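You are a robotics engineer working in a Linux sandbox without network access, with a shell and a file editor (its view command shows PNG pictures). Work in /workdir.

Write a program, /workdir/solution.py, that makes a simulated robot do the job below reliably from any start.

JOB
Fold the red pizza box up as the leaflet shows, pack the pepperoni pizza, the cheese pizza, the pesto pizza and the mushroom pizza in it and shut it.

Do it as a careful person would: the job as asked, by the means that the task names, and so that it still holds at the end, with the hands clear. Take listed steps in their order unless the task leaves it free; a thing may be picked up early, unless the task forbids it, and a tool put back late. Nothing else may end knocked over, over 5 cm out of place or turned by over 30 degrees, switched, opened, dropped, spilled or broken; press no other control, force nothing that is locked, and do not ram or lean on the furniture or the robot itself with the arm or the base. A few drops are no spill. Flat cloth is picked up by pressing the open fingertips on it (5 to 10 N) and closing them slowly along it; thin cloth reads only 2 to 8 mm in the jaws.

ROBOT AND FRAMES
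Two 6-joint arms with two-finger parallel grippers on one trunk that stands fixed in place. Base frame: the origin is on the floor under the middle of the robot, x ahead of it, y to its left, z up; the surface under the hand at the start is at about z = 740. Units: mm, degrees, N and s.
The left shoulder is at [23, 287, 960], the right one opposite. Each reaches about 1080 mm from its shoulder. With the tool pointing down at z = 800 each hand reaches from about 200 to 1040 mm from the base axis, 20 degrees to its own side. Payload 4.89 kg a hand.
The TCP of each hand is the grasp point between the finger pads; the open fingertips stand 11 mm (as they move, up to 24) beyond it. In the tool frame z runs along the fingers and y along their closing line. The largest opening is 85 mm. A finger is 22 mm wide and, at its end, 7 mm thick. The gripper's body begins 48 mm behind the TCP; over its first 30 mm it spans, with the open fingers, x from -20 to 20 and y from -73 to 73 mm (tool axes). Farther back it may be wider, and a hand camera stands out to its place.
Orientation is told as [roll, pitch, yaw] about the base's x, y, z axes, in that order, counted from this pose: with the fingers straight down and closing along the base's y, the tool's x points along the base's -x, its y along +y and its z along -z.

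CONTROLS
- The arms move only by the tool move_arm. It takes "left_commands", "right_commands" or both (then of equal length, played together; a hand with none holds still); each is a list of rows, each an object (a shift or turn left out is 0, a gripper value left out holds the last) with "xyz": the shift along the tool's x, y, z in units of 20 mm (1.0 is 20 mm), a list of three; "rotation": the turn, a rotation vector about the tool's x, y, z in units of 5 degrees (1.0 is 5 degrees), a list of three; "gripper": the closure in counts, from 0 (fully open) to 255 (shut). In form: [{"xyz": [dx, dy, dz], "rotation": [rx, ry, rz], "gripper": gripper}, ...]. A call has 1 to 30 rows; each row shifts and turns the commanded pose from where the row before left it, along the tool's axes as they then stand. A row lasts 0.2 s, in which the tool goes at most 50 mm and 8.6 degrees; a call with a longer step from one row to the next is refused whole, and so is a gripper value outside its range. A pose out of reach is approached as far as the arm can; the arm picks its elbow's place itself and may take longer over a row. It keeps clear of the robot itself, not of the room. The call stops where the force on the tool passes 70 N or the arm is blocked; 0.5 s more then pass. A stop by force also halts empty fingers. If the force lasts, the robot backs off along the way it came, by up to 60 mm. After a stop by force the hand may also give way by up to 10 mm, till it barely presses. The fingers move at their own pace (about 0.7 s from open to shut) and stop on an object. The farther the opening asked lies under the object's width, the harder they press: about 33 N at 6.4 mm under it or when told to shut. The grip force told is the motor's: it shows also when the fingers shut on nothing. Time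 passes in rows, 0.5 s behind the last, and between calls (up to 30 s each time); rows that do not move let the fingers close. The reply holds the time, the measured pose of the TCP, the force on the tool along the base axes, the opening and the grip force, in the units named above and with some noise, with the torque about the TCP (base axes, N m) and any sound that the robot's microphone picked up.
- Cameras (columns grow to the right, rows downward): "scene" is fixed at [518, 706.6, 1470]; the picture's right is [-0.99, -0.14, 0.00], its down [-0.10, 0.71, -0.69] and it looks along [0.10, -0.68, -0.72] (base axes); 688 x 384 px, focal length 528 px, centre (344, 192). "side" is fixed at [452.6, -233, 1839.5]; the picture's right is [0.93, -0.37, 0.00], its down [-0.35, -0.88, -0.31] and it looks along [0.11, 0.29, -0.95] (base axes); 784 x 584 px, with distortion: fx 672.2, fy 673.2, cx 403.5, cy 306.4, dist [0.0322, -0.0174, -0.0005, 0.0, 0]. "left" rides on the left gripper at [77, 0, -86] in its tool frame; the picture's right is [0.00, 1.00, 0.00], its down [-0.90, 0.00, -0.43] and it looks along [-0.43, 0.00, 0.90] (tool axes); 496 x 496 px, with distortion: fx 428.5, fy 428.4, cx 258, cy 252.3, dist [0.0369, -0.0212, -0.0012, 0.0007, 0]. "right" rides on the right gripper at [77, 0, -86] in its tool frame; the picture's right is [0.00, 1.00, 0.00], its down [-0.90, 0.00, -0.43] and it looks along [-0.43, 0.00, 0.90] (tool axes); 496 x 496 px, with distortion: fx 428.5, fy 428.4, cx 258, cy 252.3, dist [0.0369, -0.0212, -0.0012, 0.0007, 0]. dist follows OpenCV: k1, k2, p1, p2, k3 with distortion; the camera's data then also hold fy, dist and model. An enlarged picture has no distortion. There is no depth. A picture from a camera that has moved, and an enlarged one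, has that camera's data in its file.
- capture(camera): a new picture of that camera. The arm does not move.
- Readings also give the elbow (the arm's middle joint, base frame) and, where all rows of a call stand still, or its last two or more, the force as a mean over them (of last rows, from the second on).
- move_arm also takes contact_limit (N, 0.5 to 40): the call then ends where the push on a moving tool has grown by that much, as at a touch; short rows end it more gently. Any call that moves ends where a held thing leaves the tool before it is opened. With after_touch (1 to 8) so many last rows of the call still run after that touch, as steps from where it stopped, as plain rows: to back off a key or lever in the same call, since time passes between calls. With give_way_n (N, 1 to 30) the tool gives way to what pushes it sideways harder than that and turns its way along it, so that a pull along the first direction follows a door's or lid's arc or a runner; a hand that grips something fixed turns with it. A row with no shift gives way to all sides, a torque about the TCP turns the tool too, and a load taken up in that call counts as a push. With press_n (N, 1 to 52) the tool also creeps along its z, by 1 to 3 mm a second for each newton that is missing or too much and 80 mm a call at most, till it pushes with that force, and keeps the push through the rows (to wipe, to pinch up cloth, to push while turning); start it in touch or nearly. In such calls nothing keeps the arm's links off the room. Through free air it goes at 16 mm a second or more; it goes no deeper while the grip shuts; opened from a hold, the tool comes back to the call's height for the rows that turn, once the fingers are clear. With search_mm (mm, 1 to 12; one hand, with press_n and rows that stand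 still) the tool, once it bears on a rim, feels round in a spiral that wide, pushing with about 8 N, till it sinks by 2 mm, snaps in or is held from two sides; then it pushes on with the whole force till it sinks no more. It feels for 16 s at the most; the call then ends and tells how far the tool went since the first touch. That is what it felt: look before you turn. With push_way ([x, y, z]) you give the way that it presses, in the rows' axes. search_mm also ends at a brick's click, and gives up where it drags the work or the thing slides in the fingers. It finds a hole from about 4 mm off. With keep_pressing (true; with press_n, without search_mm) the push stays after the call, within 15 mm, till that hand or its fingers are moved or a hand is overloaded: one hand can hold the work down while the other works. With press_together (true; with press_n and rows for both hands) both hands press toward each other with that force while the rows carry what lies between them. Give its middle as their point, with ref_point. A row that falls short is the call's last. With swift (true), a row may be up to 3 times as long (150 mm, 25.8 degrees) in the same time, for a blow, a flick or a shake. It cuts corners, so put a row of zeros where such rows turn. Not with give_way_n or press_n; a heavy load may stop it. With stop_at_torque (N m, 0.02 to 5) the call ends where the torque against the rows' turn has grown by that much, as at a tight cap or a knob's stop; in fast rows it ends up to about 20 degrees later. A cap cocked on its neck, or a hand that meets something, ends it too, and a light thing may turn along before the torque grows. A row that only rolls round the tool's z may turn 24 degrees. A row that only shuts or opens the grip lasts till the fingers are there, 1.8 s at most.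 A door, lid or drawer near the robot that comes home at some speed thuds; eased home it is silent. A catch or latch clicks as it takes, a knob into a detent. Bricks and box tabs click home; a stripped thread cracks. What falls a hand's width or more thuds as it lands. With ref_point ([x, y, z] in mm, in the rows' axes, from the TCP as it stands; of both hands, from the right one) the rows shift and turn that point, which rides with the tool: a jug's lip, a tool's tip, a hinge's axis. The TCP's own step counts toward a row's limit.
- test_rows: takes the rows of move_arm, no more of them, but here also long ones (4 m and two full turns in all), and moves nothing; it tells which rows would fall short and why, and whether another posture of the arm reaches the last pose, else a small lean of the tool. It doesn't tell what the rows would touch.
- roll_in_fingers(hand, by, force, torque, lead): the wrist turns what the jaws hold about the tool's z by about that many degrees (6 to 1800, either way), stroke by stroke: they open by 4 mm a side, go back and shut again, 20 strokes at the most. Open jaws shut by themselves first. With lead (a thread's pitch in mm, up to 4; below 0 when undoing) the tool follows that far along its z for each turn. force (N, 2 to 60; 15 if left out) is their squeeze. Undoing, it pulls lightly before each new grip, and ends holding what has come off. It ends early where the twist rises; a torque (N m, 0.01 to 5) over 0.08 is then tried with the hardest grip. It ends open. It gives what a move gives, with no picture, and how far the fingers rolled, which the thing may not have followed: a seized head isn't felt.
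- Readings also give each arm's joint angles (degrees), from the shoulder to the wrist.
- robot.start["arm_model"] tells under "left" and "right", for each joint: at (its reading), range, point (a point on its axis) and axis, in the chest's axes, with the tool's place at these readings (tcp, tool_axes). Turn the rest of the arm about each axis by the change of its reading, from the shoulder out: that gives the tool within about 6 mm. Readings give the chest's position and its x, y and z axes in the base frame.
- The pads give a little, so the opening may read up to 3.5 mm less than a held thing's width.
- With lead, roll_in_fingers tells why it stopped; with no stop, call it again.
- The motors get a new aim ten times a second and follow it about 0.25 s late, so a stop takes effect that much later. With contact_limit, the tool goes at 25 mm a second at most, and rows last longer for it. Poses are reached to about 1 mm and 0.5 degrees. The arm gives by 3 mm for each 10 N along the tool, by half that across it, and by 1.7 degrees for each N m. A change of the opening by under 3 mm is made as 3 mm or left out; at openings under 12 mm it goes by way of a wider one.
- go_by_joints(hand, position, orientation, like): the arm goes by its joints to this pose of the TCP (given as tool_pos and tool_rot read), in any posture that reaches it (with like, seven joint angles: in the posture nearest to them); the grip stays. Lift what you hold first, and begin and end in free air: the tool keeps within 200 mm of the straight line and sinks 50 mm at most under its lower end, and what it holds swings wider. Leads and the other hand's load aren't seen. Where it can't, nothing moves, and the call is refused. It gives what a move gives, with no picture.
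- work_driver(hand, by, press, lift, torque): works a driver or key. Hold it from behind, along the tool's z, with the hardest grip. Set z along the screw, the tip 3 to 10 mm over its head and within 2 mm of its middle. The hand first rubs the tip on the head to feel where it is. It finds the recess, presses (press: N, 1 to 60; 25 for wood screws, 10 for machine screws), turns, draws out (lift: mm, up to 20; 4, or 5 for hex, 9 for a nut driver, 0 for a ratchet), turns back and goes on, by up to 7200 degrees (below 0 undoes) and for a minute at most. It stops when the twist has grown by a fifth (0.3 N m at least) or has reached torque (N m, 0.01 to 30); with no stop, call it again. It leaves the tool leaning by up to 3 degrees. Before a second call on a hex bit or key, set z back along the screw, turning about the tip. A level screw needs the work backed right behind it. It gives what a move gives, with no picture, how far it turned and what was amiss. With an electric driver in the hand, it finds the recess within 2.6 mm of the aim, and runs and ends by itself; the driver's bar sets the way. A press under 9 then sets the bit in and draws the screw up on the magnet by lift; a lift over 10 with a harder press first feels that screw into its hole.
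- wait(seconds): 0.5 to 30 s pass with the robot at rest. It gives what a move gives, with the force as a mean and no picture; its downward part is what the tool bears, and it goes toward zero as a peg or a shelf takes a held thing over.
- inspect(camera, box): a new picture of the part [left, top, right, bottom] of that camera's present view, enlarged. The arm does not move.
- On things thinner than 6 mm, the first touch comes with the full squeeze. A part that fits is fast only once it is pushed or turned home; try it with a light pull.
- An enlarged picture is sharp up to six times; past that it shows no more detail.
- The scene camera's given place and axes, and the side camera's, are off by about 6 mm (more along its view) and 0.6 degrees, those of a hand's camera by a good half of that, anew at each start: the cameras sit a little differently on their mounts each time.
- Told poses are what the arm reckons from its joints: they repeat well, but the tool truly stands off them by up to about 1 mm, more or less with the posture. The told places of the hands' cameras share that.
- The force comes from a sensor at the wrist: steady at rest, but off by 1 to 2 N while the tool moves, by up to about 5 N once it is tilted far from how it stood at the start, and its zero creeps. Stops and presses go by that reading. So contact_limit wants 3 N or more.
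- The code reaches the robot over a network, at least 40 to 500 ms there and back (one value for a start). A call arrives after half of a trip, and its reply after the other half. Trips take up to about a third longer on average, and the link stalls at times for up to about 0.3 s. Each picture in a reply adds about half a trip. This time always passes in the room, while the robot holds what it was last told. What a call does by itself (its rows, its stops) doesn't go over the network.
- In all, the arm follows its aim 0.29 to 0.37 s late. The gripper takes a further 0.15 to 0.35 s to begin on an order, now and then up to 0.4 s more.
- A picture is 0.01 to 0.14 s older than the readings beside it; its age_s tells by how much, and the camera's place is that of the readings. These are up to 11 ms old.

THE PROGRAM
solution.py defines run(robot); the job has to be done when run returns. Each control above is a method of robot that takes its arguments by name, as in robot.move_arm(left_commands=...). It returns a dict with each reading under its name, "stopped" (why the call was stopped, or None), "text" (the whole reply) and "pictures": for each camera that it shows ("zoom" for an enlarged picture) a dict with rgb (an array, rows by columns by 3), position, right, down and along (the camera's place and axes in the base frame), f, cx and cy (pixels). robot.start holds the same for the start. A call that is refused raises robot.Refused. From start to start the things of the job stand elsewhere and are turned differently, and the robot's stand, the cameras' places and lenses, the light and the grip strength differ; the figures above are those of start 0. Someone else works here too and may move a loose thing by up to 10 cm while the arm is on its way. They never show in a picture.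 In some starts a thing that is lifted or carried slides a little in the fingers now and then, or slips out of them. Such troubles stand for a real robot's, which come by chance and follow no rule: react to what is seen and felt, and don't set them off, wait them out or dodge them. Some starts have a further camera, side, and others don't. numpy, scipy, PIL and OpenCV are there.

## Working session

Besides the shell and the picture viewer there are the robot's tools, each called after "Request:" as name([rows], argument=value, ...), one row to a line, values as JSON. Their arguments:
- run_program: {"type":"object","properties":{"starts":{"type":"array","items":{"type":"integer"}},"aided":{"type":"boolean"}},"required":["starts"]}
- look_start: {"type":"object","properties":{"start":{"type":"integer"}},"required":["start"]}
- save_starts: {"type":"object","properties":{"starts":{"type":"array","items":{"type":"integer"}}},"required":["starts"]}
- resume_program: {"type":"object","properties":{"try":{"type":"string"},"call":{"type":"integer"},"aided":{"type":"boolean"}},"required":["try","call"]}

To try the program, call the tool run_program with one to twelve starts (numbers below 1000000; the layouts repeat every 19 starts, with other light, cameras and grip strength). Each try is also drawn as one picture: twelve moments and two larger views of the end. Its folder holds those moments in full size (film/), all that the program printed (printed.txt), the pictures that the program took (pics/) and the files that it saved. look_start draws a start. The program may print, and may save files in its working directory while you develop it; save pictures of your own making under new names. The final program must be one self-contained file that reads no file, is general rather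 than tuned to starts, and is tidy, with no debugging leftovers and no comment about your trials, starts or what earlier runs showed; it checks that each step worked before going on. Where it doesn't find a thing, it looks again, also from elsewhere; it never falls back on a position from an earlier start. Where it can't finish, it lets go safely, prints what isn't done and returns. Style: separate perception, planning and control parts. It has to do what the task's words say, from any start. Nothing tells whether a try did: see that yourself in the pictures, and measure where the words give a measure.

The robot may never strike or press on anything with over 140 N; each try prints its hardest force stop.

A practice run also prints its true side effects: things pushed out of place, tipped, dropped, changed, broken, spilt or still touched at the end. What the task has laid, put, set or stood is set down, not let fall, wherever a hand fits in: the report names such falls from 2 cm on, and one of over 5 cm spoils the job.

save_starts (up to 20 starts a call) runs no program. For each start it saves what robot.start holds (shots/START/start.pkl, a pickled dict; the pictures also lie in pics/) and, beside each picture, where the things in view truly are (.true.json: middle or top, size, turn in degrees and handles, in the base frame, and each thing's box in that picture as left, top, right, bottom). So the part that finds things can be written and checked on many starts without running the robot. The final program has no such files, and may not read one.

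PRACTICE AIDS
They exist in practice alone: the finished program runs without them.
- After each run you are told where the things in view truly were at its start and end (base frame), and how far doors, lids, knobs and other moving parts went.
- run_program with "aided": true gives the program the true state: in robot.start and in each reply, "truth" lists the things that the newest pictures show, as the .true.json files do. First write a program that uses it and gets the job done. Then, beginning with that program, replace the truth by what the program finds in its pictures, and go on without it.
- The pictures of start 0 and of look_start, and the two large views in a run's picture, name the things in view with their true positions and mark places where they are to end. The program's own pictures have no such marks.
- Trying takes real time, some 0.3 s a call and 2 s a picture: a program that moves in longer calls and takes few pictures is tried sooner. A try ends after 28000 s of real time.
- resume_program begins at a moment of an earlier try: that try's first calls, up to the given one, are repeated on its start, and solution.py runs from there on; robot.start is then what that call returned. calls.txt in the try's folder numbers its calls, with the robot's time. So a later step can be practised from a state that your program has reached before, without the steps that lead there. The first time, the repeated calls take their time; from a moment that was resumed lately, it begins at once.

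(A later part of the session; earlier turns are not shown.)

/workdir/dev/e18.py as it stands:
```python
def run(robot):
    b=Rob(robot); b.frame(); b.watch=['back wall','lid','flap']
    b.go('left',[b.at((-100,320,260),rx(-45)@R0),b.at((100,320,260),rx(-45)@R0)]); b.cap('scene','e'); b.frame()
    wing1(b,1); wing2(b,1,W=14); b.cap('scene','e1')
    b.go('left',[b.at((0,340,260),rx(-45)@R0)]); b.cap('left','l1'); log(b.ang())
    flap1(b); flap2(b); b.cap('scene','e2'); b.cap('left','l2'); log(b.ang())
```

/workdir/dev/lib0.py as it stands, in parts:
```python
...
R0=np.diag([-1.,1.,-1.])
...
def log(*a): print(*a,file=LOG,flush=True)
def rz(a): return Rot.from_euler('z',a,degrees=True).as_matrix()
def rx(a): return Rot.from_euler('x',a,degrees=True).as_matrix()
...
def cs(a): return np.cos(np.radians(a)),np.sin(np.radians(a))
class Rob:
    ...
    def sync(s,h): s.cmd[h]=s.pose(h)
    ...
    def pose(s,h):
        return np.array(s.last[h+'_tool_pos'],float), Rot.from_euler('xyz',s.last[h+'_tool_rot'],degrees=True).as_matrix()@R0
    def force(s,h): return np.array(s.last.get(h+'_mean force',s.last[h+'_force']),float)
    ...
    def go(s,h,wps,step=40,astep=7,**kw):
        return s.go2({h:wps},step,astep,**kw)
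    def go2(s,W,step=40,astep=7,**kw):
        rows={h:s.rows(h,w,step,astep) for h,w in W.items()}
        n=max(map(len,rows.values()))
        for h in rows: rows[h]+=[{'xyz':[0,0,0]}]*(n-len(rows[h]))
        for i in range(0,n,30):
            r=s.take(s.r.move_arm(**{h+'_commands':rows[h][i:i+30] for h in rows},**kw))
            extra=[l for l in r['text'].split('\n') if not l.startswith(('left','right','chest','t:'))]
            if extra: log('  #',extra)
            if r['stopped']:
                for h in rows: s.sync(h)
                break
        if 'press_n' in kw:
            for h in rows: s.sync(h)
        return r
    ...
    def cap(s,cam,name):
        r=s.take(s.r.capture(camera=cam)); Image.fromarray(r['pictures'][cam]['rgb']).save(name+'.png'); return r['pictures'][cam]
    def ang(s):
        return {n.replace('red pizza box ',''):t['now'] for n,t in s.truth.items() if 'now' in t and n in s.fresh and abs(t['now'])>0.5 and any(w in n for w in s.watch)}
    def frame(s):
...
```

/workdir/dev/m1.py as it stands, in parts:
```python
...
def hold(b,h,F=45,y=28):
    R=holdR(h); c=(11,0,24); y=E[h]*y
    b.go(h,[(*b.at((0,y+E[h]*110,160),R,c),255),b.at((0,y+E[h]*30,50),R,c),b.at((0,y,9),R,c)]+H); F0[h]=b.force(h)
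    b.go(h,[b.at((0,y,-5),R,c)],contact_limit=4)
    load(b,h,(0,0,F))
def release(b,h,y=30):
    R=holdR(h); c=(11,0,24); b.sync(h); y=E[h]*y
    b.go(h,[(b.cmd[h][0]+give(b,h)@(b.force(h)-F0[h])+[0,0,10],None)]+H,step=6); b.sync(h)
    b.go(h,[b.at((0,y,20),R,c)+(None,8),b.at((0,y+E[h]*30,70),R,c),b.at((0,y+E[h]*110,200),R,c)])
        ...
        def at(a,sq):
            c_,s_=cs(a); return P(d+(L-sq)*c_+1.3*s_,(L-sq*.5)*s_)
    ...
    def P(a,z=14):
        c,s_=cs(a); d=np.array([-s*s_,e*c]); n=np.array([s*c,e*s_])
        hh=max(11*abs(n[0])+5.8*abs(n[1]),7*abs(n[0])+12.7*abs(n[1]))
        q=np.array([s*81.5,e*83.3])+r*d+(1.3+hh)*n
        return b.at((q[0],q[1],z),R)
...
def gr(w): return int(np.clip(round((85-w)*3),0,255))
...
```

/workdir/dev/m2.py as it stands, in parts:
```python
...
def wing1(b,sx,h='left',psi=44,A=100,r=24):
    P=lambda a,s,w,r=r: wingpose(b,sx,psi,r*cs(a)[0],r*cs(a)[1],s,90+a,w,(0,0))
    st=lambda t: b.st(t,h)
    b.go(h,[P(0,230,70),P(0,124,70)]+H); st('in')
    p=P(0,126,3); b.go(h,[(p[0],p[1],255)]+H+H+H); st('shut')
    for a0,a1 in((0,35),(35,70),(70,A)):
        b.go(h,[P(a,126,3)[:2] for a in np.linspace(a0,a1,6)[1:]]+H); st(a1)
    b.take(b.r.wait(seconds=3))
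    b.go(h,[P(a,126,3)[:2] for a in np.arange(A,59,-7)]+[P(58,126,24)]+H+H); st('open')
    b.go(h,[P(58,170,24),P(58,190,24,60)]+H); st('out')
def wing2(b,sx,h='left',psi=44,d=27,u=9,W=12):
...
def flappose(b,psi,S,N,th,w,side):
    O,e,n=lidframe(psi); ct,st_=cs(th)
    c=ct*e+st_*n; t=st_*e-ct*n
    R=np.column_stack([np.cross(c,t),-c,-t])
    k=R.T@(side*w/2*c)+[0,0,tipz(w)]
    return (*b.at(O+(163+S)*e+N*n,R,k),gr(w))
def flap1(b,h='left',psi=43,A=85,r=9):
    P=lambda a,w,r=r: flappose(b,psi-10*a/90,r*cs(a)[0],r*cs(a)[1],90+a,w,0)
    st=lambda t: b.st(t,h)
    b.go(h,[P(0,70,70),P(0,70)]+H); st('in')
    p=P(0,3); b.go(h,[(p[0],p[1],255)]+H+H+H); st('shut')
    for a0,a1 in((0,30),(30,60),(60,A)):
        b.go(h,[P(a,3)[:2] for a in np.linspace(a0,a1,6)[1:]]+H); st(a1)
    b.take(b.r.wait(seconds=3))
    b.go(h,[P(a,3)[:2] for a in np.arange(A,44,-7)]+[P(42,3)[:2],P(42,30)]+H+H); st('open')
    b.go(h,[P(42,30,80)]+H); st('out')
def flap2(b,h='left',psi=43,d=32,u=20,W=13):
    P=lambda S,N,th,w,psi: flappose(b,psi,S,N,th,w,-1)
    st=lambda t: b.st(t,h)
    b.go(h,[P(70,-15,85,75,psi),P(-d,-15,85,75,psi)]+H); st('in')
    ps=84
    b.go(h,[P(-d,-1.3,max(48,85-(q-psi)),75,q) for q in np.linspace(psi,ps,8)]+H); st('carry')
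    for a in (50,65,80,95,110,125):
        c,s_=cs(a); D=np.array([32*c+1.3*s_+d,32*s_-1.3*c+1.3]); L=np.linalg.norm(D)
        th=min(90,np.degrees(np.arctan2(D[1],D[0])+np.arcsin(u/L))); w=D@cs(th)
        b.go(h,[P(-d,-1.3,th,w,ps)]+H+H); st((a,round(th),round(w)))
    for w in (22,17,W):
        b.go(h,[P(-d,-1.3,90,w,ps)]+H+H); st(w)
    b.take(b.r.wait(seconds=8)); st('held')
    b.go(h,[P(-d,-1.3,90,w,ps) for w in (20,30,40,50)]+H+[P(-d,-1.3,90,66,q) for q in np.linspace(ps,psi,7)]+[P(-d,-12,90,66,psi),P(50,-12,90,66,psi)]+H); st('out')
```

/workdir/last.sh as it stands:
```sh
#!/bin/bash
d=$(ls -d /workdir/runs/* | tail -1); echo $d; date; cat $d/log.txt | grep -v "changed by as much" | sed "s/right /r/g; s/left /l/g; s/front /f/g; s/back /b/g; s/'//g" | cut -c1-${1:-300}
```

```bash
cd /workdir; ./last.sh; tail -3 runs/036_start3/calls.txt
```

```text
/workdir/runs/036_start3
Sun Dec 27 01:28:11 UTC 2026
   in [ 75.2 200.3 110.8] [ 1.2  0.2 -0.8] {bwall: 42.6, lid flap: 1.4} [-0.4 -0.1] 0.4 0 70.5
   shut [ 75.6 207.3 117.1] [ 0.5  0.2 -0.8] {bwall: 44.3, lid flap: 1.4} [-0.4 -0.1] 0.4 0 2.9
   35 [ 73.7 198.3 126.7] [11.4  2.5 -2.5] {bwall: 54.6, lid: -8.9, lid flap: -5.1, rlid wing: 34.9} [-0.6  0.9] 0.4 0 9.6
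   70 [ 64.5 194.2 134.5] [16.2  5.3 -1.7] {bwall: 61.2, lid: -15.4, lid flap: -7.2, rlid wing: 73.6} [0.  2.1] 4.4 0 3.2
   100 [ 53.1 193.9 134.5] [19.6  5.4 -3.6] {bwall: 68.6, lid: -25.2, lid flap: -33.2, rlid wing: 103.8} [-0.3  3.1] 6.4 0 3.5
   open [ 64.6 192.4 132. ] [ 1.2 -0.4 -1.1] {bwall: 50.1, lid: -10.4, lid flap: -16.1, rlid wing: 60.9} [1.3 1.4] 6.4 0 24.1
   out [ 82.6 217.3 198.2] [ 0.7 -0.5 -0.6] {bwall: 40.6, lid: -10.0, rlid wing: 59.0} [2.2 1.7] 6.4 0 24.1
   in [ 60.2 209.4 112.9] [10.5  7.7  1.2] {bwall: 50.6, lid: -19.8, lid flap: -16.1, rlid wing: 88.7} [13.3  2.9] 17.4 0 73.7
   carry [ 60.4 185.3 135. ] [10.6  7.3  1.9] {bwall: 58.5, lid: -14.0, lid flap: -16.1, rlid wing: 90.9} [15.3  3.5] 19.4 0 73.7
   (55, 39, 52) [ 52.  191.8 132.8] [6.5 4.3 1.6] {bwall: 56.6, lid: -11.4, lid flap: -16.1, rlid wing: 86.5} [15.9  4.7] 20.4 0 53.6
   (70, 48, 48) [ 49.2 189.8 134.4] [ 4.5  2.  -0.6] {bwall: 56.0, lid: -10.7, lid flap: -16.1, rlid wing: 88.1} [17.2  4. ] 20.4 0 49.9
   (85, 58, 44) [ 45.8 189.3 135.8] [ 4.7  2.  -0.4] {bwall: 55.0, lid: -9.8, lid flap: -16.1, rlid wing: 90.6} [17.2  4. ] 20.4 0 44.7
   (100, 68, 38) [ 42.6 189.1 137.7] [ 5.   1.7 -0.5] {bwall: 54.6, lid: -9.1, lid flap: -16.1, rlid wing: 92.7} [17.2  4. ] 20.4 0 39.1
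   (115, 79, 32) [ 38.8 190.2 138.5] [4.4 2.3 0.7] {bwall: 52.4, lid: -9.0, lid flap: -16.1, rlid wing: 95.9} [17.2  4. ] 20.4 0 32.8
   (130, 90, 26) [ 36.2 190.5 137.4] [ 3.6  1.1 -0.3] {bwall: 50.5, lid: -9.0, lid flap: -16.1, rlid wing: 95.2} [18.1  4.3] 20.4 0 25.5
   20 [ 36.3 192.  135.7] [3.9 1.7 0. ] {bwall: 50.7, lid: -9.0, lid flap: -16.1, rlid wing: 96.1} [18.1  4.3] 20.4 0 19.7
   16 [ 35.9 193.1 134.6] [ 3.6  0.4 -1. ] {bwall: 50.8, lid: -9.0, lid flap: -16.1, rlid wing: 96.4} [18.1  4.3] 20.4 0 15.9
   14 [ 36.1 194.3 133.5] [ 3.9  1.  -1. ] {bwall: 50.9, lid: -9.0, lid flap: -16.1, rlid wing: 96.2} [18.1  4.3] 20.4 0 12.8
   held [ 36.  194.2 133.5] [ 3.6  1.  -0.9] {bwall: 50.9, lid: -8.9, lid flap: -16.1, rlid wing: 96.2} [18.1  4.3] 20.4 0 12.8
   out [101.7 242.5 184.7] [ 0.3 -0.2 -0.4] {bwall: 41.2, lid: -9.9, rlid wing: 59.0} [18.1  4.3] 20.4 0 66.4
{bwall: 41.2, lid: -9.9}
   in [-25.7 236.2 140.9] [ 0.9 -0.4 -1.4] {bwall: 40.7, lid: -10.0, lid flap: -16.1, rlid wing: 59.0} [19.1  4.6] 20.4 0 70.5
   shut [-25.4 242.4 146. ] [ 0.5 -0.5 -1.1] {bwall: 40.7, lid: -10.0, lid flap: -16.1, rlid wing: 59.0} [19.1  4.6] 20.4 0 0.0
   30 [-25.6 246.2 140.1] [ 0.3  0.3 -0.7] {bwall: 40.7, lid: -10.0, lid flap: -16.1, rlid wing: 59.0} [19.1  4.6] 20.4 0 0.0
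   60 [-25.1 249.3 130.8] [-0.   0.6  0.4] {bwall: 40.7, lid: -10.1, lid flap: -16.1, rlid wing: 59.0} [19.1  4.6] 20.4 0 0.0
   85 [-26.  252.1 121.4] [0.5 0.9 1.7] {bwall: 40.7, lid: -10.1, lid flap: -16.1, rlid wing: 59.0} [19.1  4.6] 20.4 0 0.0
   open [-26.  247.8 136. ] [ 0.1 -0.3 -0.5] {bwall: 40.7, lid: -10.1, lid flap: -16.1, rlid wing: 59.0} [19.1  4.6] 20.4 0 29.9
   out [-26.2 260.  205.7] [-0.1 -0.1  0.1] {bwall: 40.7, lid: -10.1, lid flap: -16.1} [19.1  4.6] 20.4 0 29.9
   in [-25.8 191.7 131. ] [ 1.  -0.3 -1.2] {bwall: 39.8, lid: -10.4, lid flap: -16.1, llid wing: 97.2, rlid wing: 59.0} [19.1  4.6] 20.4 0 74.8
   carry [-25.1  73.6 193.7] [ 0.7 -0.3 -0.9] {bwall: 39.8, lid: -10.4} [19.1  4.6] 20.4 0 74.8
   (50, 45, 56) [-24.7  84.9 190.5] [ 0.5 -0.5 -0.8] {bwall: 39.8, lid: -10.4} [19.1  4.6] 20.4 0 56.0
   (65, 54, 52) [-24.8  84.4 187.1] [ 0.6 -0.2 -1. ] {bwall: 39.8, lid: -10.4} [19.1  4.6] 20.4 0 51.9
   (80, 63, 47) [-24.9  84.4 182.8] [ 0.4 -0.2 -1. ] {bwall: 39.8, lid: -10.4} [19.1  4.6] 20.4 0 46.7
   (95, 74, 40) [-24.8  86.2 178.3] [ 0.3  0.1 -0.3] {bwall: 39.8, lid: -10.4} [19.1  4.6] 20.4 0 40.9
   (110, 86, 33) [-24.4  88.6 174.2] [ 0.   0.3 -0.2] {bwall: 39.8, lid: -10.4} [19.1  4.6] 20.4 0 32.8
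   (125, 90, 28) [-24.9  90.9 173.3] [0.3 0.  0.2] {bwall: 39.8, lid: -10.4} [19.1  4.6] 20.4 0 28.1
   22 [-24.8  94.2 172.9] [ 0.2 -0.2 -0. ] {bwall: 39.8, lid: -10.5} [19.4  3.6] 20.4 0 22.0
   17 [-25.3  96.9 173.1] [ 0.1 -0.1  0. ] {bwall: 39.8, lid: -10.5} [19.4  3.6] 20.4 0 16.8
   13 [-25.1  99.  173.3] [-0.1 -0.2  0. ] {bwall: 39.8, lid: -10.5} [19.4  3.6] 20.4 0 12.8
   held [-25.1  99.  173.2] [-0.1 -0.2  0. ] {bwall: 39.8, lid: -10.5} [19.4  3.6] 20.4 0 12.8
   out [-26.4 252.7 184.6] [ 0.3 -0.5 -0.8] {bwall: 39.8, lid: -10.5, lid flap: -16.0} [19.4  3.6] 20.4 0 66.4
{bwall: 39.8, lid: -10.5, lid flap: -16.0}
225 546.0 s move_arm
226 546.1 s capture
227 546.4 s capture
```

```bash
cd /workdir; python - <<'EOF'
s=open('dev/lib0.py').read()
s=s.replace("""if not l.startswith(('left','right','chest','t:'))]""","""if not l.startswith(('chest','t:')+tuple(a+'_'+k for a in('left','right') for k in('tool_','force','mean force','torque','grip_width','grasp_force','joint angles','elbow','still pressing')))]""")
s=s.replace("""        if 'press_n' in kw:
""","""            for h in rows:
                if np.linalg.norm(s.pose(h)[0]-s.cmd[h][0])>3+0.7*np.linalg.norm(s.force(h)) and i+30>=n and 'press_n' not in kw: log('  OFF',h,s.pose(h)[0]-s.cmd[h][0],s.last[h+'_joint angles']); s.sync(h)
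        if 'press_n' in kw:
""")
open('dev/lib0.py','w').write(s)
EOF
cat dev/lib0.py dev/m1.py dev/m2.py dev/e18.py > solution.py
```

```text
(no output)
```

Request:
resume_program(try="035_start3", call=178, aided=true)

```text
start 3: the program ran to its end; ended at 545 s after 49 calls; force stops 0; side effects: pizza box is still touched; picture: runs/037_start3/film.png
truly, at the start (base frame, mm): red pizza box middle [708.0, 80.0, 741.0], turned -15.0 degrees; pepperoni pizza middle [803.0, -313.0, 753.0], turned 124.0 degrees; red pizza box inside top [709.0, 81.0, 743.0], turned -15.0 degrees; cheese pizza middle [755.0, -239.0, 753.0], turned 164.0 degrees; pesto pizza middle [730.0, -361.0, 753.0], turned -156.0 degrees; mushroom pizza middle [681.0, -288.0, 753.0], turned -116.0 degrees; red pizza box left side middle [609.0, 106.0, 741.0], turned to 0.0 degrees (shut 90.0, open 0.0); red pizza box left back ear middle [637.0, 209.0, 741.0], turned to 0.0 degrees (shut 90.0, open 0.0); red pizza box left front ear middle [582.0, 1.0, 741.0], turned to -0.0 degrees (shut 90.0, open 0.0); pizza project tray middle [742.0, -300.0, 748.0], turned 124.0 degrees; red pizza box back wall middle [736.0, 183.0, 741.0], turned to -0.0 degrees (shut 90.0, open 0.0); red pizza box front wall middle [681.0, -24.0, 741.0], turned to -0.0 degrees (shut 90.0, open 0.0); red pizza box left lid wing middle [673.0, 308.0, 741.0], turned to 0.0 degrees (shut 90.0, open 0.0); red pizza box wall top middle [674.0, -47.0, 741.0], turned to -0.0 degrees (shut 90.0, open 0.0); red pizza box inner wall middle [668.0, -70.0, 741.0], turned to 0.0 degrees (shut 90.0, open 0.0); red pizza box lid middle [762.0, 282.0, 741.0], turned to 0.0 degrees (shut 90.0, open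 0.0)
truly, at the end (base frame, mm): red pizza box middle [706.0, 77.0, 741.0], turned -15.0 degrees; pepperoni pizza middle [803.0, -313.0, 753.0], turned 124.0 degrees; red pizza box inside top [707.0, 79.0, 743.0], turned -15.0 degrees; cheese pizza middle [755.0, -239.0, 753.0], turned 164.0 degrees; pesto pizza middle [730.0, -361.0, 753.0], turned -156.0 degrees; mushroom pizza middle [681.0, -288.0, 753.0], turned -116.0 degrees; red pizza box back wall middle [732.0, 176.0, 755.0], turned to 42.3 degrees (shut 90.0, open 0.0); red pizza box lid flap middle [768.0, 311.0, 894.0], turned to 33.6 degrees (shut 90.0, open 0.0); red pizza box left back ear middle [671.0, 172.0, 762.0], turned to 90.6 degrees (shut 90.0, open 0.0); red pizza box right back ear middle [784.0, 144.0, 762.0], turned to 88.1 degrees (shut 90.0, open 0.0); red pizza box left side middle [627.0, 98.0, 762.0], turned to 89.1 degrees (shut 90.0, open 0.0); red pizza box right side middle [785.0, 56.0, 762.0], turned to 89.1 degrees (shut 90.0, open 0.0); red pizza box lid middle [751.0, 249.0, 824.0], turned to 0.1 degrees (shut 90.0, open 0.0); red pizza box inner wall middle [686.0, 0.0, 762.0], turned to 88.4 degrees (shut 90.0, open 0.0); red pizza box wall top middle [685.0, -3.0, 783.0], turned to 90.6 degrees (shut 90.0, open 0.0); red pizza box front wall middle [684.0, -7.0, 762.0], turned to 89.3 degrees (shut 90.0, open 0.0)
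truly, parts that move: red pizza box left side turns from 90 (shut) to 0 (open) degrees: 0 at the start, 0 to 89.1 on the way, 89.1 at the end; red pizza box left back ear turns from 90 (shut) to 0 (open) degrees: 0 at the start, 0 to 90.7 on the way, 90.6 at the end; red pizza box left front ear turns from 90 (shut) to 0 (open) degrees: -0 at the start, -0 to 89.5 on the way, 89.5 at the end; red pizza box back wall turns from 90 (shut) to 0 (open) degrees: -0 at the start, -0 to 83 on the way, 42.3 at the end; red pizza box front wall turns from 90 (shut) to 0 (open) degrees: -0 at the start, -0 to 89.3 on the way, 89.3 at the end; red pizza box left lid wing turns from 90 (shut) to 0 (open) degrees: 0 at the start, 0 to 97.3 on the way, 97.2 at the end; red pizza box wall top turns from 90 (shut) to 0 (open) degrees: -0 at the start, -0 to 90.8 on the way, 90.6 at the end; red pizza box inner wall turns from 90 (shut) to 0 (open) degrees: 0 at the start, 0 to 88.4 on the way, 88.4 at the end
```

```bash
cd /workdir; ./last.sh | cut -c1-220; tail -3 runs/037_start3/calls.txt
```

```text
/workdir/runs/037_start3
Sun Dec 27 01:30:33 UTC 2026
  # [lhand out of reach, approached as far as the arm can: row 8 (row 8: joint 3 at its end (1 is at the shoulder); short by 26.0 mm and 0.0 degrees), "ljoints allow a turn about the tools z of: [130.0, -210.0]"]
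  OFF l[-25.7   8.    0.2] [-17.3, 69.5, 0.0, 1.7, 42.3, 53.6, -43.2]
  # ["ljoints allow a turn about the tools z of: [140.0, -210.0]"]
   in [100.9 200.7 109.8] [ 0.9 -0.4 -1.5] {bwall: 42.5, lid flap: 1.4} [-0.4 -0.1] 0.4 0 70.5
  # ["ljoints allow a turn about the tools z of: [140.0, -210.0]"]
   shut [101.4 207.5 116.2] [-0.3 -0.7 -0.9] {bwall: 44.0, lid flap: 1.4} [-0.4 -0.1] 0.4 0 2.9
  # ["ljoints allow a turn about the tools z of: [100.0, -240.0]"]
   35 [ 97.  197.8 126.3] [ 2.   0.2 -0.9] {bwall: 44.0, lid flap: 1.4, rlid wing: 34.4} [-0.4 -0.1] 0.4 0 3.2
  # ["ljoints allow a turn about the tools z of: [70.0, -280.0]"]
   70 [ 85.3 191.7 132.7] [ 1.4  0.7 -0.1] {bwall: 43.6, lid: 0.6, lid flap: 1.4, rlid wing: 69.5} [-0.4 -0.1] 0.4 0 3.2
  # ["ljoints allow a turn about the tools z of: [40.0, -310.0]"]
   100 [ 73.3 190.6 133.9] [ 2.3  0.4 -0.2] {bwall: 43.7, lid: 0.6, lid flap: 1.4, rlid wing: 99.4} [-0.4 -0.1] 0.4 0 3.2
  # ["ljoints allow a turn about the tools z of: [80.0, -260.0]"]
   open [ 89.9 192.4 130.5] [ 0.7 -0.1 -0.9] {bwall: 42.5, lid flap: 1.4, rlid wing: 56.0} [-0.4 -0.1] 0.4 0 24.1
  # ["ljoints allow a turn about the tools z of: [80.0, -260.0]"]
   out [109.7 217.7 197.7] [ 0.3 -0.4 -0.8] {bwall: 42.5, lid flap: 1.4, rlid wing: 56.0} [-0.4 -0.1] 0.4 0 24.1
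  # [lhand out of reach, approached as far as the arm can: row 8 (row 8: joint 3 at its end (1 is at the shoulder); short by 3.0 mm and 3.0 degrees), "ljoints allow a turn about the tools z of: [120.0, -220.0]"]
  OFF l[44.2 13.5 66.5] [-11.2, 74.0, 0.0, 7.0, 51.2, 48.6, -47.0]
   in [122.7 233.4 176.3] [ 0.6 -0.5 -0.5] {bwall: 42.5, lid flap: 1.4, rlid wing: 56.0} [-0.4 -0.1] 0.4 0 72.5
  # ["ljoints allow a turn about the tools z of: [180.0, -160.0]"]
   carry [ 85.2 187.4 140.6] [12.4 10.8 11.5] {bwall: 49.1, lid: 0.9, rlid wing: 55.9} [-0.4 -0.1] 1.4 0 72.5
  # ["ljoints allow a turn about the tools z of: [180.0, -160.0]"]
   (55, 39, 52) [ 76.6 190.1 131.9] [2.  1.  0.2] {bwall: 49.2, lid: 1.0, rlid wing: 55.9} [0.6 0.2] 2.4 0 52.5
  # ["ljoints allow a turn about the tools z of: [180.0, -170.0]"]
   (70, 48, 48) [ 73.9 189.3 134.4] [ 0.7 -0.  -0.9] {bwall: 49.3, lid: 0.8, rlid wing: 56.2} [0.6 0.2] 2.4 0 48.7
  # ["ljoints allow a turn about the tools z of: [170.0, -180.0]"]
   (85, 58, 44) [ 71.1 188.9 136.3] [ 3.2 -0.3 -1.2] {bwall: 49.6, rlid wing: 64.5} [0.6 0.2] 2.4 0 45.5
  # ["ljoints allow a turn about the tools z of: [160.0, -190.0]"]
   (100, 68, 38) [ 67.8 188.9 137.8] [ 2.8  0.8 -1.2] {bwall: 50.3, lid: -1.5, rlid wing: 77.6} [0.6 0.2] 2.4 0 42.3
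  # ["ljoints allow a turn about the tools z of: [140.0, -200.0]"]
   (115, 79, 32) [ 63.6 189.2 138.3] [ 2.9  1.  -1.5] {bwall: 51.1, lid: -2.9, rlid wing: 92.1} [1.6 0.5] 2.4 0 38.3
  # ["ljoints allow a turn about the tools z of: [130.0, -210.0]"]
   (130, 90, 26) [ 60.7 190.2 137.8] [ 1.1 -0.6 -3. ] {bwall: 50.5, lid: -2.7, rlid wing: 103.9} [1.6 0.5] 2.4 0 35.1
  # ["ljoints allow a turn about the tools z of: [130.0, -210.0]"]
   20 [ 60.9 191.9 136.1] [ 0.4 -0.6 -1.1] {bwall: 48.6, lid: -1.1, rlid wing: 103.9} [1.6 0.5] 2.4 0 35.1
  # ["ljoints allow a turn about the tools z of: [130.0, -210.0]"]
   16 [ 60.8 193.1 135.2] [ 2.8 -0.3 -0.1] {bwall: 46.9, rlid wing: 104.0} [1.6 0.5] 2.4 0 35.1
  # ["ljoints allow a turn about the tools z of: [130.0, -210.0]"]
   14 [ 60.9 194.2 134.3] [1.1 0.4 1.2] {bwall: 45.9, lid: 1.3, rlid wing: 104.0} [1.6 0.5] 2.4 0 35.1
   held [ 61.1 194.2 134.2] [1.9 0.7 1. ] {bwall: 45.8, lid: 1.4, rlid wing: 104.1} [1.6 0.5] 2.4 0 35.1
  # [lhand out of reach, approached as far as the arm can: row 11 (row 11: joint 3 at its end (1 is at the shoulder); short by 13.0 mm and 0.0 degrees), "ljoints allow a turn about the tools z of: [130.0, -210.0]"]
  OFF l[-4.5 -8.7 -8.3] [-12.0, 75.5, 0.0, 5.9, 48.4, 44.4, -42.3]
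   out [126.3 232.6 176. ] [ 0.3 -0.5 -1.1] {bwall: 42.6, rlid wing: 61.1} [1.6 0.5] 2.4 0 66.4
  # ["ljoints allow a turn about the tools z of: [120.0, -220.0]"]
{bwall: 42.6}
  # ["ljoints allow a turn about the tools z of: [130.0, -210.0]"]
   in [ -0.4 237.2 141.6] [ 0.7 -0.5 -1.3] {bwall: 42.6, llid wing: 97.3, rlid wing: 61.1} [1.6 0.5] 2.4 0 70.5
  # ["ljoints allow a turn about the tools z of: [130.0, -210.0]"]
   shut [  0.1 243.2 146.4] [ 0.8 -0.5 -1.1] {bwall: 43.1, rlid wing: 61.1} [1.6 0.5] 2.4 0 3.2
  # ["ljoints allow a turn about the tools z of: [140.0, -200.0]"]
   30 [ -0.2 247.6 140.3] [1.4 0.6 0.7] {bwall: 39.8, lid flap: 29.3, llid wing: 97.3, rlid wing: 61.1} [1.6 0.5] 2.4 0 3.5
  # ["ljoints allow a turn about the tools z of: [150.0, -190.0]"]
   60 [ -0.2 250.2 131.8] [1.6 0.2 1. ] {bwall: 36.5, lid flap: 59.2, llid wing: 97.3, rlid wing: 61.1} [1.6 0.5] 2.4 0 3.2
  # ["ljoints allow a turn about the tools z of: [160.0, -180.0]"]
   85 [  0.1 252.9 122.4] [1.9 1.4 2.5] {bwall: 33.5, lid flap: 84.6, llid wing: 97.3, rlid wing: 61.1} [1.6 0.5] 2.4 0 3.2
  # ["ljoints allow a turn about the tools z of: [150.0, -190.0]"]
   open [ -0.3 248.4 136.5] [ 0.  -0.5 -0.3] {bwall: 38.2, lid flap: 42.9, llid wing: 97.3, rlid wing: 61.1} [1.6 0.5] 1.4 0 29.9
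  # ["ljoints allow a turn about the tools z of: [150.0, -190.0]"]
   out [ -0.7 260.6 206.7] [-0.3 -0.1 -0. ] {bwall: 38.2, lid flap: 42.9} [1.6 0.5] 1.4 0 29.9
  # ["ljoints allow a turn about the tools z of: [130.0, -210.0]"]
   in [  0.  192.6 131.5] [ 0.9 -0.3 -1.2] {bwall: 40.0, lid flap: 45.7, llid wing: 97.2, rlid wing: 61.1} [ 1.8 -0.5] 1.4 0 74.8
  # ["ljoints allow a turn about the tools z of: [140.0, -200.0]"]
   carry [ -1.  75. 194.] [ 0.7  0.2 -1.2] {bwall: 80.0, lid: 4.9, lid flap: 45.7, llid wing: 97.2, rlid wing: 61.1} [ 1.8 -0.5] 1.4 0 74.8
  # ["ljoints allow a turn about the tools z of: [140.0, -200.0]"]
   (50, 45, 56) [ -0.5  85.8 191.3] [ 0.3 -0.3 -0.8] {bwall: 80.0, lid: 5.0, lid flap: 44.9, llid wing: 97.2, rlid wing: 61.1} [ 1.8 -0.5] 1.4 0 56.0
  # ["ljoints allow a turn about the tools z of: [140.0, -200.0]"]
   (65, 54, 52) [ -0.1  85.3 188.2] [0.6 0.4 1.4] {bwall: 81.0, lid: 3.9, lid flap: 56.7, llid wing: 97.2, rlid wing: 61.1} [ 1.8 -0.5] 1.4 0 51.9
  # ["ljoints allow a turn about the tools z of: [150.0, -190.0]"]
   (80, 63, 47) [ -0.5  85.5 183.8] [-0.   0.7  1.6] {bwall: 80.7, lid: 4.0, lid flap: 67.6, llid wing: 97.2, rlid wing: 61.1} [ 1.8 -0.5] 1.4 0 47.6
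  # ["ljoints allow a turn about the tools z of: [160.0, -190.0]", stopped in row 6 (lhand): the held thing lthe tool; the commanded pose is now the measured one]
   (95, 74, 40) [ -0.6  87.6 178.4] [ 0.5  0.8 -0.4] {bwall: 80.9, lid: 3.9, lid flap: 47.2, llid wing: 97.2, rlid wing: 61.1} [ 1.8 -0.5] 1.4 0 40.3
  # ["ljoints allow a turn about the tools z of: [160.0, -180.0]", stopped in row 4 (lhand): the held thing lthe tool; the commanded pose is now the measured one]
   (110, 86, 33) [  0.1  89.8 175.3] [ 0.4  1.  -0.3] {bwall: 81.2, lid: 3.9, lid flap: 47.2, llid wing: 97.2, rlid wing: 61.1} [ 1.8 -0.5] 1.4 0 33.6
  # ["ljoints allow a turn about the tools z of: [160.0, -180.0]"]
   (125, 90, 28) [  0.2  91.6 173.2] [0.1 0.4 0.2] {bwall: 80.6, lid: 5.0, lid flap: 47.1, llid wing: 97.2, rlid wing: 61.1} [ 1.8 -0.5] 1.4 0 28.4
  # ["ljoints allow a turn about the tools z of: [160.0, -180.0]"]
   22 [ -0.2  95.6 174.3] [-0.6  1.3  2.1] {bwall: 83.0, lid: 1.3, lid flap: 43.7, llid wing: 97.2, rlid wing: 61.1} [ 1.8 -0.5] 1.4 0 24.9
  # ["ljoints allow a turn about the tools z of: [160.0, -180.0]", stopped in row 4 (lhand): the held thing lthe tool; the commanded pose is now the measured one]
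   17 [ -0.1  97.5 173.7] [-0.3  0.8  2.7] {bwall: 82.7, lid: 2.1, lid flap: 25.7, llid wing: 97.2, rlid wing: 61.1} [ 1.8 -0.5] 1.4 0 16.8
  # ["ljoints allow a turn about the tools z of: [160.0, -180.0]"]
   13 [  0.2  99.9 173.4] [-0.5  0.8  1. ] {bwall: 82.2, lid: 2.6, lid flap: 20.2, llid wing: 97.2, rlid wing: 61.1} [ 1.8 -0.5] 1.4 0 13.3
   held [  0.3  99.9 173.3] [-0.3  0.7  1.1] {bwall: 82.2, lid: 2.6, lid flap: 20.2, llid wing: 97.2, rlid wing: 61.1} [ 1.8 -0.5] 1.4 0 13.3
  # ["ljoints allow a turn about the tools z of: [130.0, -210.0]"]
   out [ -0.1 253.2 185.1] [ 0.1 -0.1 -0.5] {bwall: 42.3, lid flap: 33.6} [ 1.8 -0.5] 1.4 0 65.5
{bwall: 42.3, lid flap: 33.6}
225 544.2 s move_arm
226 544.3 s capture
227 544.7 s capture
```

```bash
cd /workdir; python - <<'EOF'
s=open('dev/lib0.py').read()
s=s.replace("'elbow','still pressing')))]","'elbow','still pressing'))) and 'joints allow' not in l]")
open('dev/lib0.py','w').write(s)
s=open('dev/m2.py').read()
s=s.replace("def flap1(b,h='left',psi=43,A=85,r=9):","def flap1(b,h='left',psi=43,A=100,r=9):").replace("psi-10*a/90","psi-14*a/90")
s=s.replace("((0,30),(30,60),(60,A))","((0,35),(35,70),(70,A))")
s=s.replace("np.arange(A,44,-7)]+[P(42,3)[:2],P(42,30)]","np.arange(A,58,-7)]+[P(56,3)[:2],P(56,30)]").replace("P(42,30,80)","P(56,30,80)")
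s=s.replace("d=32,u=20,W=13","d=38,u=13,W=13").replace("max(48,85-(q-psi)),75,q)","max(36,85-1.2*(q-psi)),80,q)").replace("(50,65,80,95,110,125)","(56,70,85,100,115,130,142)").replace("for w in (22,17,W)","for w in (17,W)")
s=s.replace("P(70,-15,85,75,psi),P(-d,-15,85,75,psi)","P(70,-12,85,80,psi),P(-d,-12,85,80,psi)")
s+='''
def drag(b,dx,dyaw,h='right'):
    p,R=b.at((0,-83,22),R0)
    b.go(h,[(p+[0,0,120],R,gr(40)),(p,R)]+H+[(None,None,255)]+H+H+H)
    Q=rz(dyaw); q=b.C+dx+Q@(p-b.C)
    b.go(h,[(q,Q@R,255,15)]+H+[(None,None,gr(40))]+H+H+[(q+[0,0,120],None)])
'''
open('dev/m2.py','w').write(s)
EOF
cat > dev/e19.py <<'EOF'
def run(robot):
    b=Rob(robot); b.frame(); b.watch=['back wall','lid','flap']
    b.go('left',[b.at((-100,350,260),rx(-45)@R0)])
    release(b,'right',y=-60); b.go('right',[b.at((0,-150,200),R0)]); b.cap('scene','e'); b.frame()
    drag(b,np.array([-150,-30,0]),15); b.cap('scene','e'); b.frame(); log(b.C,b.yaw)
    hold(b,'right',35,y=-40)
    b.go('left',[b.at((100,320,260),rx(-45)@R0)]); b.cap('scene','e'); b.frame()
    wing1(b,1); wing2(b,1,W=14); b.cap('scene','e1')
    b.go('left',[b.at((0,340,260),rx(-45)@R0)]); b.cap('left','l1'); log(b.ang())
    flap1(b); flap2(b); b.cap('scene','e2'); b.cap('left','l2'); log(b.ang())
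EOF
cat dev/lib0.py dev/m1.py dev/m2.py dev/e19.py > solution.py
```

```text
(no output)
```

Request:
resume_program(try="035_start3", call=178, aided=true)

```text
start 3: the program ran to its end; ended at 578 s after 62 calls; force stops 0; side effects: pizza box is still touched; picture: runs/038_start3/film.png
truly, at the start (base frame, mm): red pizza box middle [708.0, 80.0, 741.0], turned -15.0 degrees; pepperoni pizza middle [803.0, -313.0, 753.0], turned 124.0 degrees; red pizza box inside top [709.0, 81.0, 743.0], turned -15.0 degrees; cheese pizza middle [755.0, -239.0, 753.0], turned 164.0 degrees; pesto pizza middle [730.0, -361.0, 753.0], turned -156.0 degrees; mushroom pizza middle [681.0, -288.0, 753.0], turned -116.0 degrees; red pizza box left side middle [609.0, 106.0, 741.0], turned to 0.0 degrees (shut 90.0, open 0.0); red pizza box left back ear middle [637.0, 209.0, 741.0], turned to 0.0 degrees (shut 90.0, open 0.0); red pizza box left front ear middle [582.0, 1.0, 741.0], turned to -0.0 degrees (shut 90.0, open 0.0); pizza project tray middle [742.0, -300.0, 748.0], turned 124.0 degrees; red pizza box back wall middle [736.0, 183.0, 741.0], turned to -0.0 degrees (shut 90.0, open 0.0); red pizza box front wall middle [681.0, -24.0, 741.0], turned to -0.0 degrees (shut 90.0, open 0.0); red pizza box left lid wing middle [673.0, 308.0, 741.0], turned to 0.0 degrees (shut 90.0, open 0.0); red pizza box wall top middle [674.0, -47.0, 741.0], turned to -0.0 degrees (shut 90.0, open 0.0); red pizza box inner wall middle [668.0, -70.0, 741.0], turned to 0.0 degrees (shut 90.0, open 0.0); red pizza box lid middle [762.0, 282.0, 741.0], turned to 0.0 degrees (shut 90.0, open 0.0)
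truly, at the end (base frame, mm): red pizza box middle [555.0, 49.0, 741.0], turned -2.0 degrees; pepperoni pizza middle [803.0, -313.0, 753.0], turned 124.0 degrees; red pizza box inside top [555.0, 51.0, 743.0], turned -2.0 degrees; cheese pizza middle [755.0, -239.0, 753.0], turned 164.0 degrees; pesto pizza middle [730.0, -361.0, 753.0], turned -156.0 degrees; mushroom pizza middle [681.0, -288.0, 753.0], turned -116.0 degrees; red pizza box back wall middle [558.0, 154.0, 752.0], turned to 30.5 degrees (shut 90.0, open 0.0); red pizza box left back ear middle [499.0, 134.0, 762.0], turned to 90.6 degrees (shut 90.0, open 0.0); red pizza box right back ear middle [616.0, 132.0, 762.0], turned to 87.9 degrees (shut 90.0, open 0.0); red pizza box left side middle [473.0, 52.0, 762.0], turned to 89.0 degrees (shut 90.0, open 0.0); red pizza box lid flap middle [562.0, 316.0, 854.0], turned to 61.4 degrees (shut 90.0, open 0.0); red pizza box right side middle [636.0, 47.0, 762.0], turned to 88.9 degrees (shut 90.0, open 0.0); red pizza box inner wall middle [552.0, -30.0, 762.0], turned to 90.1 degrees (shut 90.0, open 0.0); red pizza box wall top middle [552.0, -34.0, 783.0], turned to 88.9 degrees (shut 90.0, open 0.0); red pizza box front wall middle [552.0, -37.0, 762.0], turned to 89.3 degrees (shut 90.0, open 0.0); red pizza box left front ear middle [496.0, -32.0, 762.0], turned to 89.5 degrees (shut 90.0, open 0.0)
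truly, parts that move: red pizza box left side turns from 90 (shut) to 0 (open) degrees: 0 at the start, 0 to 89.1 on the way, 89 at the end; red pizza box left back ear turns from 90 (shut) to 0 (open) degrees: 0 at the start, 0 to 90.7 on the way, 90.6 at the end; red pizza box left front ear turns from 90 (shut) to 0 (open) degrees: -0 at the start, -0 to 89.5 on the way, 89.5 at the end; red pizza box back wall turns from 90 (shut) to 0 (open) degrees: -0 at the start, -0 to 50.7 on the way, 30.5 at the end; red pizza box front wall turns from 90 (shut) to 0 (open) degrees: -0 at the start, -0 to 89.4 on the way, 89.3 at the end; red pizza box left lid wing turns from 90 (shut) to 0 (open) degrees: 0 at the start, 0 to 97.3 on the way, 97.2 at the end; red pizza box wall top turns from 90 (shut) to 0 (open) degrees: -0 at the start, -0 to 90.8 on the way, 88.9 at the end; red pizza box inner wall turns from 90 (shut) to 0 (open) degrees: 0 at the start, 0 to 90.1 on the way, 90.1 at the end
```

```bash
cd /workdir; ./last.sh | cut -c1-220; tail -3 runs/038_start3/calls.txt
```

```text
/workdir/runs/038_start3
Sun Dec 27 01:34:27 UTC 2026
  OFF r[ -2.4  -0.3 -19.5] [23.5, 56.5, 0.0, 74.8, 154.7, 62.8, -46.6]
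[553.6  49.2 740. ] -1.5381445436152603
   load [-0.4 40.7  2.2] [ 1.1  5.4 39.8] {bwall: 40.9, llid wing: 97.3} [ 0.4 -0.2] -0.5 0 0.0
   load [-0.4 40.6  2.3] [-1.  -1.7 34.6] {bwall: 40.9, llid wing: 97.3} [ 0.4 -0.2] -0.5 0 0.0
   kept [-0.3 40.7  2.3] [-0.9 -1.9 34.4] {bwall: 40.9, llid wing: 97.3} [ 0.4 -0.2] -0.5 0 0.0
   in [100.7 199.8 110.4] [ 0.5 -1.  -1.5] {bwall: 40.9, lid flap: 1.4} [-0.4 -0.4] -0.3 0 70.5
   shut [101.6 207.  117. ] [ 1.4 -0.4 -0.8] {bwall: 44.4, lid flap: 1.4} [-0.4 -0.4] -0.3 0 2.9
   35 [ 97.2 197.4 127. ] [ 2.   0.3 -0.1] {bwall: 44.1, lid flap: 1.4, rlid wing: 34.2} [-0.4 -0.4] -0.3 0 3.2
   70 [ 85.5 191.4 133.4] [ 2.   0.3 -0.1] {bwall: 43.5, lid: 0.7, lid flap: 1.4, rlid wing: 69.4} [-0.4 -0.4] -0.3 0 3.2
   100 [ 73.  190.6 134. ] [ 1.3 -0.2  0.2] {bwall: 43.4, lid: 0.8, lid flap: 1.4, rlid wing: 99.5} [-0.4 -0.4] -0.3 0 3.2
   open [ 89.9 192.8 131.3] [-0.3 -0.6 -1.1] {bwall: 42.5, lid flap: 1.4, rlid wing: 56.0} [-0.4 -0.4] -0.3 0 24.1
   out [108.8 217.2 197.7] [ 0.1 -0.8 -1.1] {bwall: 42.5, lid flap: 1.4, rlid wing: 56.0} [-0.4 -0.4] -0.3 0 24.1
   in [ 84.5 206.3 110.4] [ 0.1 -0.9 -1.4] {bwall: 42.5, lid flap: 1.3, rlid wing: 56.0} [-0.4  0.6] -0.3 0 72.5
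   carry [ 84.4 182.3 133.1] [ 0.3 -0.7 -1.5] {bwall: 49.7, lid flap: 1.3, rlid wing: 56.0} [-0.4  0.6] -0.3 0 72.5
   (55, 39, 52) [ 77.9 191.2 131.2] [ 4.5 -1.6 -1.3] {bwall: 48.8, lid flap: 1.6, rlid wing: 57.0} [-0.4  0.6] -0.3 0 53.6
   (70, 48, 48) [ 74.8 190.1 133.5] [ 2.   0.2 -1.1] {bwall: 48.7, lid flap: 1.7, rlid wing: 71.7} [-0.4  0.6] 0.7 0 49.9
   (85, 58, 44) [ 71.2 189.  135.8] [ 2.2 -0.1 -2.4] {bwall: 49.7, lid: -1.0, lid flap: 1.5, rlid wing: 86.7} [-0.4  0.6] 0.7 0 45.5
   (100, 68, 38) [ 67.2 188.8 137.3] [ 2.8 -1.  -1.8] {bwall: 49.7, lid: -0.9, lid flap: 1.5, rlid wing: 100.4} [-0.4  0.6] 0.7 0 40.9
   (115, 79, 32) [ 63.5 188.9 138.4] [ 1.7 -0.9 -1.8] {bwall: 49.6, lid: -0.9, lid flap: 1.4, rlid wing: 113.9} [-0.4  0.6] 0.7 0 35.7
   (130, 90, 26) [ 60.5 190.8 137.6] [-0.5  0.1 -1. ] {bwall: 49.2, lid: -0.8, lid flap: 1.4, rlid wing: 127.9} [-0.4  0.6] 0.7 0 29.6
   20 [ 60.4 192.7 136.2] [-0.5  0.4 -0.5] {bwall: 50.7, lid: -1.8, lid flap: 1.4, rlid wing: 149.8} [-0.4  0.6] 0.7 0 20.3
   16 [ 60.5 194.1 134.6] [ 0.7  0.1 -0.6] {bwall: 50.3, lid: -1.4, lid flap: 1.4, rlid wing: 155.2} [-0.4  0.6] 0.7 0 16.8
   14 [ 60.4 195.  133.8] [ 0.1  0.  -0.7] {bwall: 50.2, lid: -1.4, lid flap: 1.4, rlid wing: 159.0} [-0.4  0.6] 0.7 0 14.8
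   held [ 60.7 195.  133.8] [ 0.7 -0.2 -1.1] {bwall: 50.2, lid: -1.4, lid flap: 1.4, rlid wing: 159.0} [-0.4  0.6] -0.3 0 14.8
   out [126.9 242.4 184.8] [-0.2 -0.5 -1.1] {bwall: 42.7, lid flap: 1.4, rlid wing: 95.1} [-0.4  0.6] -0.3 0 66.7
{bwall: 42.7}
   in [ -0.5 236.7 141.5] [ 1.  -1.  -1.6] {bwall: 42.7, lid flap: 1.4} [-0.4  0.6] -0.3 0 70.8
   shut [ -0.9 242.  146.9] [-0.5 -1.5 -1.4] {bwall: 43.3} [-0.4  0.6] -0.3 0 2.9
   35 [ -0.7 250.7 134.9] [-1.6 -1.5 -0.2] {bwall: 37.8, lid flap: 33.8} [0.6 0.6] -0.3 0 2.9
   70 [ -0.7 257.1 120.1] [0.  1.7 2.3] {bwall: 32.6, lid flap: 68.9, llid wing: 97.2, rlid wing: 95.1} [0.6 0.6] -0.3 0 2.9
   100 [ -0.7 261.9 103.4] [0.4 3.4 4.3] {bwall: 28.0, lid flap: 99.6, llid wing: 97.2, rlid wing: 95.1} [0.6 0.6] -0.3 0 2.9
   open [ -0.6 254.7 125.1] [ 0.2 -0.1  0.3] {bwall: 34.9, lid flap: 56.1} [-0.4 -0.4] -0.3 0 29.9
   out [ -1.4 254.6 196.7] [-0.5 -0.1  0.1] {bwall: 34.9, lid flap: 56.1} [-0.4 -0.4] -0.3 0 29.9
   in [ -0.9 182.8 131.8] [ 1.3  0.6 -0.6] {bwall: 27.6, lid: -2.7, lid flap: 93.3, llid wing: 97.2, rlid wing: 95.0} [ 0.6 -0.4] -0.3 0 80.9
   carry [ -0.8  75.3 196.2] [ 0.6 -1.  -1.1] {bwall: 42.0, lid flap: 64.5} [ 0.6 -0.4] -0.3 0 80.3
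   (56, 37, 62) [ -0.7  84.  190.5] [ 0.2 -0.6 -1.2] {bwall: 42.0, lid flap: 64.5} [ 0.6 -0.4] -0.3 0 61.5
   (70, 44, 57) [ -0.2  83.9 186.3] [ 0.4 -0.4 -1.3] {bwall: 42.0, lid flap: 64.5} [ 0.6 -0.4] -0.3 0 57.7
   (85, 52, 52) [ -0.4  84.3 182.5] [ 0.5 -0.6 -1.2] {bwall: 42.0} [ 0.6 -0.4] -0.3 0 52.5
   (100, 60, 45) [ -0.2  85.1 178.1] [ 0.2 -0.5 -0.9] {bwall: 42.0, lid flap: 64.5} [ 0.6 -0.4] -0.3 0 45.5
   (115, 69, 38) [ -0.1  87.4 174.5] [ 0.2 -0.3 -1. ] {bwall: 42.0, lid flap: 64.5} [ 0.6 -0.4] -0.3 0 38.3
   (130, 79, 30) [ -0.5  90.7 170.9] [ 0.1 -0.3 -0.5] {bwall: 42.0, llid wing: 97.2} [ 0.6 -0.4] -0.3 0 29.6
   (142, 88, 22) [ -0.4  94.  168.3] [0.3 0.1 0.1] {bwall: 42.0, llid wing: 97.2} [ 0.6 -0.4] -0.3 0 22.3
   17 [ -0.2  96.  167.8] [-0.  -0.4 -0. ] {bwall: 42.0, llid wing: 97.2} [ 0.6 -0.4] -0.3 0 16.5
   13 [ -0.1  98.6 167.5] [ 0.  -0.2 -0.2] {bwall: 42.0, lid flap: 64.5} [ 0.6 -0.4] -0.3 0 12.5
   held [ -0.1  98.6 167.5] [-0.1 -0.1 -0.2] {bwall: 41.9} [ 0.6 -0.4] -0.3 0 12.5
   out [ -0.6 252.5 186.3] [-0.6 -0.5 -0.7] {bwall: 30.5, lid flap: 61.4} [ 0.6 -0.4] -0.3 0 66.4
{bwall: 30.5, lid flap: 61.4}
238 577.8 s move_arm
239 577.9 s capture
240 578.2 s capture
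```

```bash
cd /workdir; grep -n capture runs/038_start3/calls.txt | tail -6; python - <<'EOF'
s=open('dev/m2.py').read()
s=s.replace("P=lambda a,w,r=r: flappose(b,psi-14*a/90,r*cs(a)[0],r*cs(a)[1],90+a,w,0)","P=lambda a,w,r=r,up=0: flappose(b,psi-8*a/90+up,r*cs(a)[0],r*cs(a)[1],90+a,w,0)")
s=s.replace("[P(a,3)[:2] for a in np.arange(A,58,-7)]+[P(56,3)[:2],P(56,30)]","[P(a,3,up=(A-a)*.3)[:2] for a in np.arange(A,58,-7)]+[P(56,3,up=14)[:2],P(56,3,up=5)[:2],P(56,30,up=5)]").replace("P(56,30,80)","P(56,30,80,5)")
s=s.replace("P(70,-12,85,80,psi),P(-d,-12,85,80,psi)","P(70,-20,85,80,psi),P(-d,-20,85,80,psi)")
open('dev/m2.py','w').write(s)
EOF
cat > dev/e20.py <<'EOF'
def run(robot):
    b=Rob(robot); b.cap('scene','e'); b.frame(); b.watch=['back wall','lid','flap']
    flap1(b); flap2(b); b.cap('scene','e2'); b.cap('left','l2'); log(b.ang())
EOF
cat dev/lib0.py dev/m1.py dev/m2.py dev/e20.py > solution.py
```

```text
186:186 447.8 s capture
193:193 462.3 s capture
215:215 519.4 s capture
217:217 521.5 s capture
239:239 577.9 s capture
240:240 578.2 s capture
```

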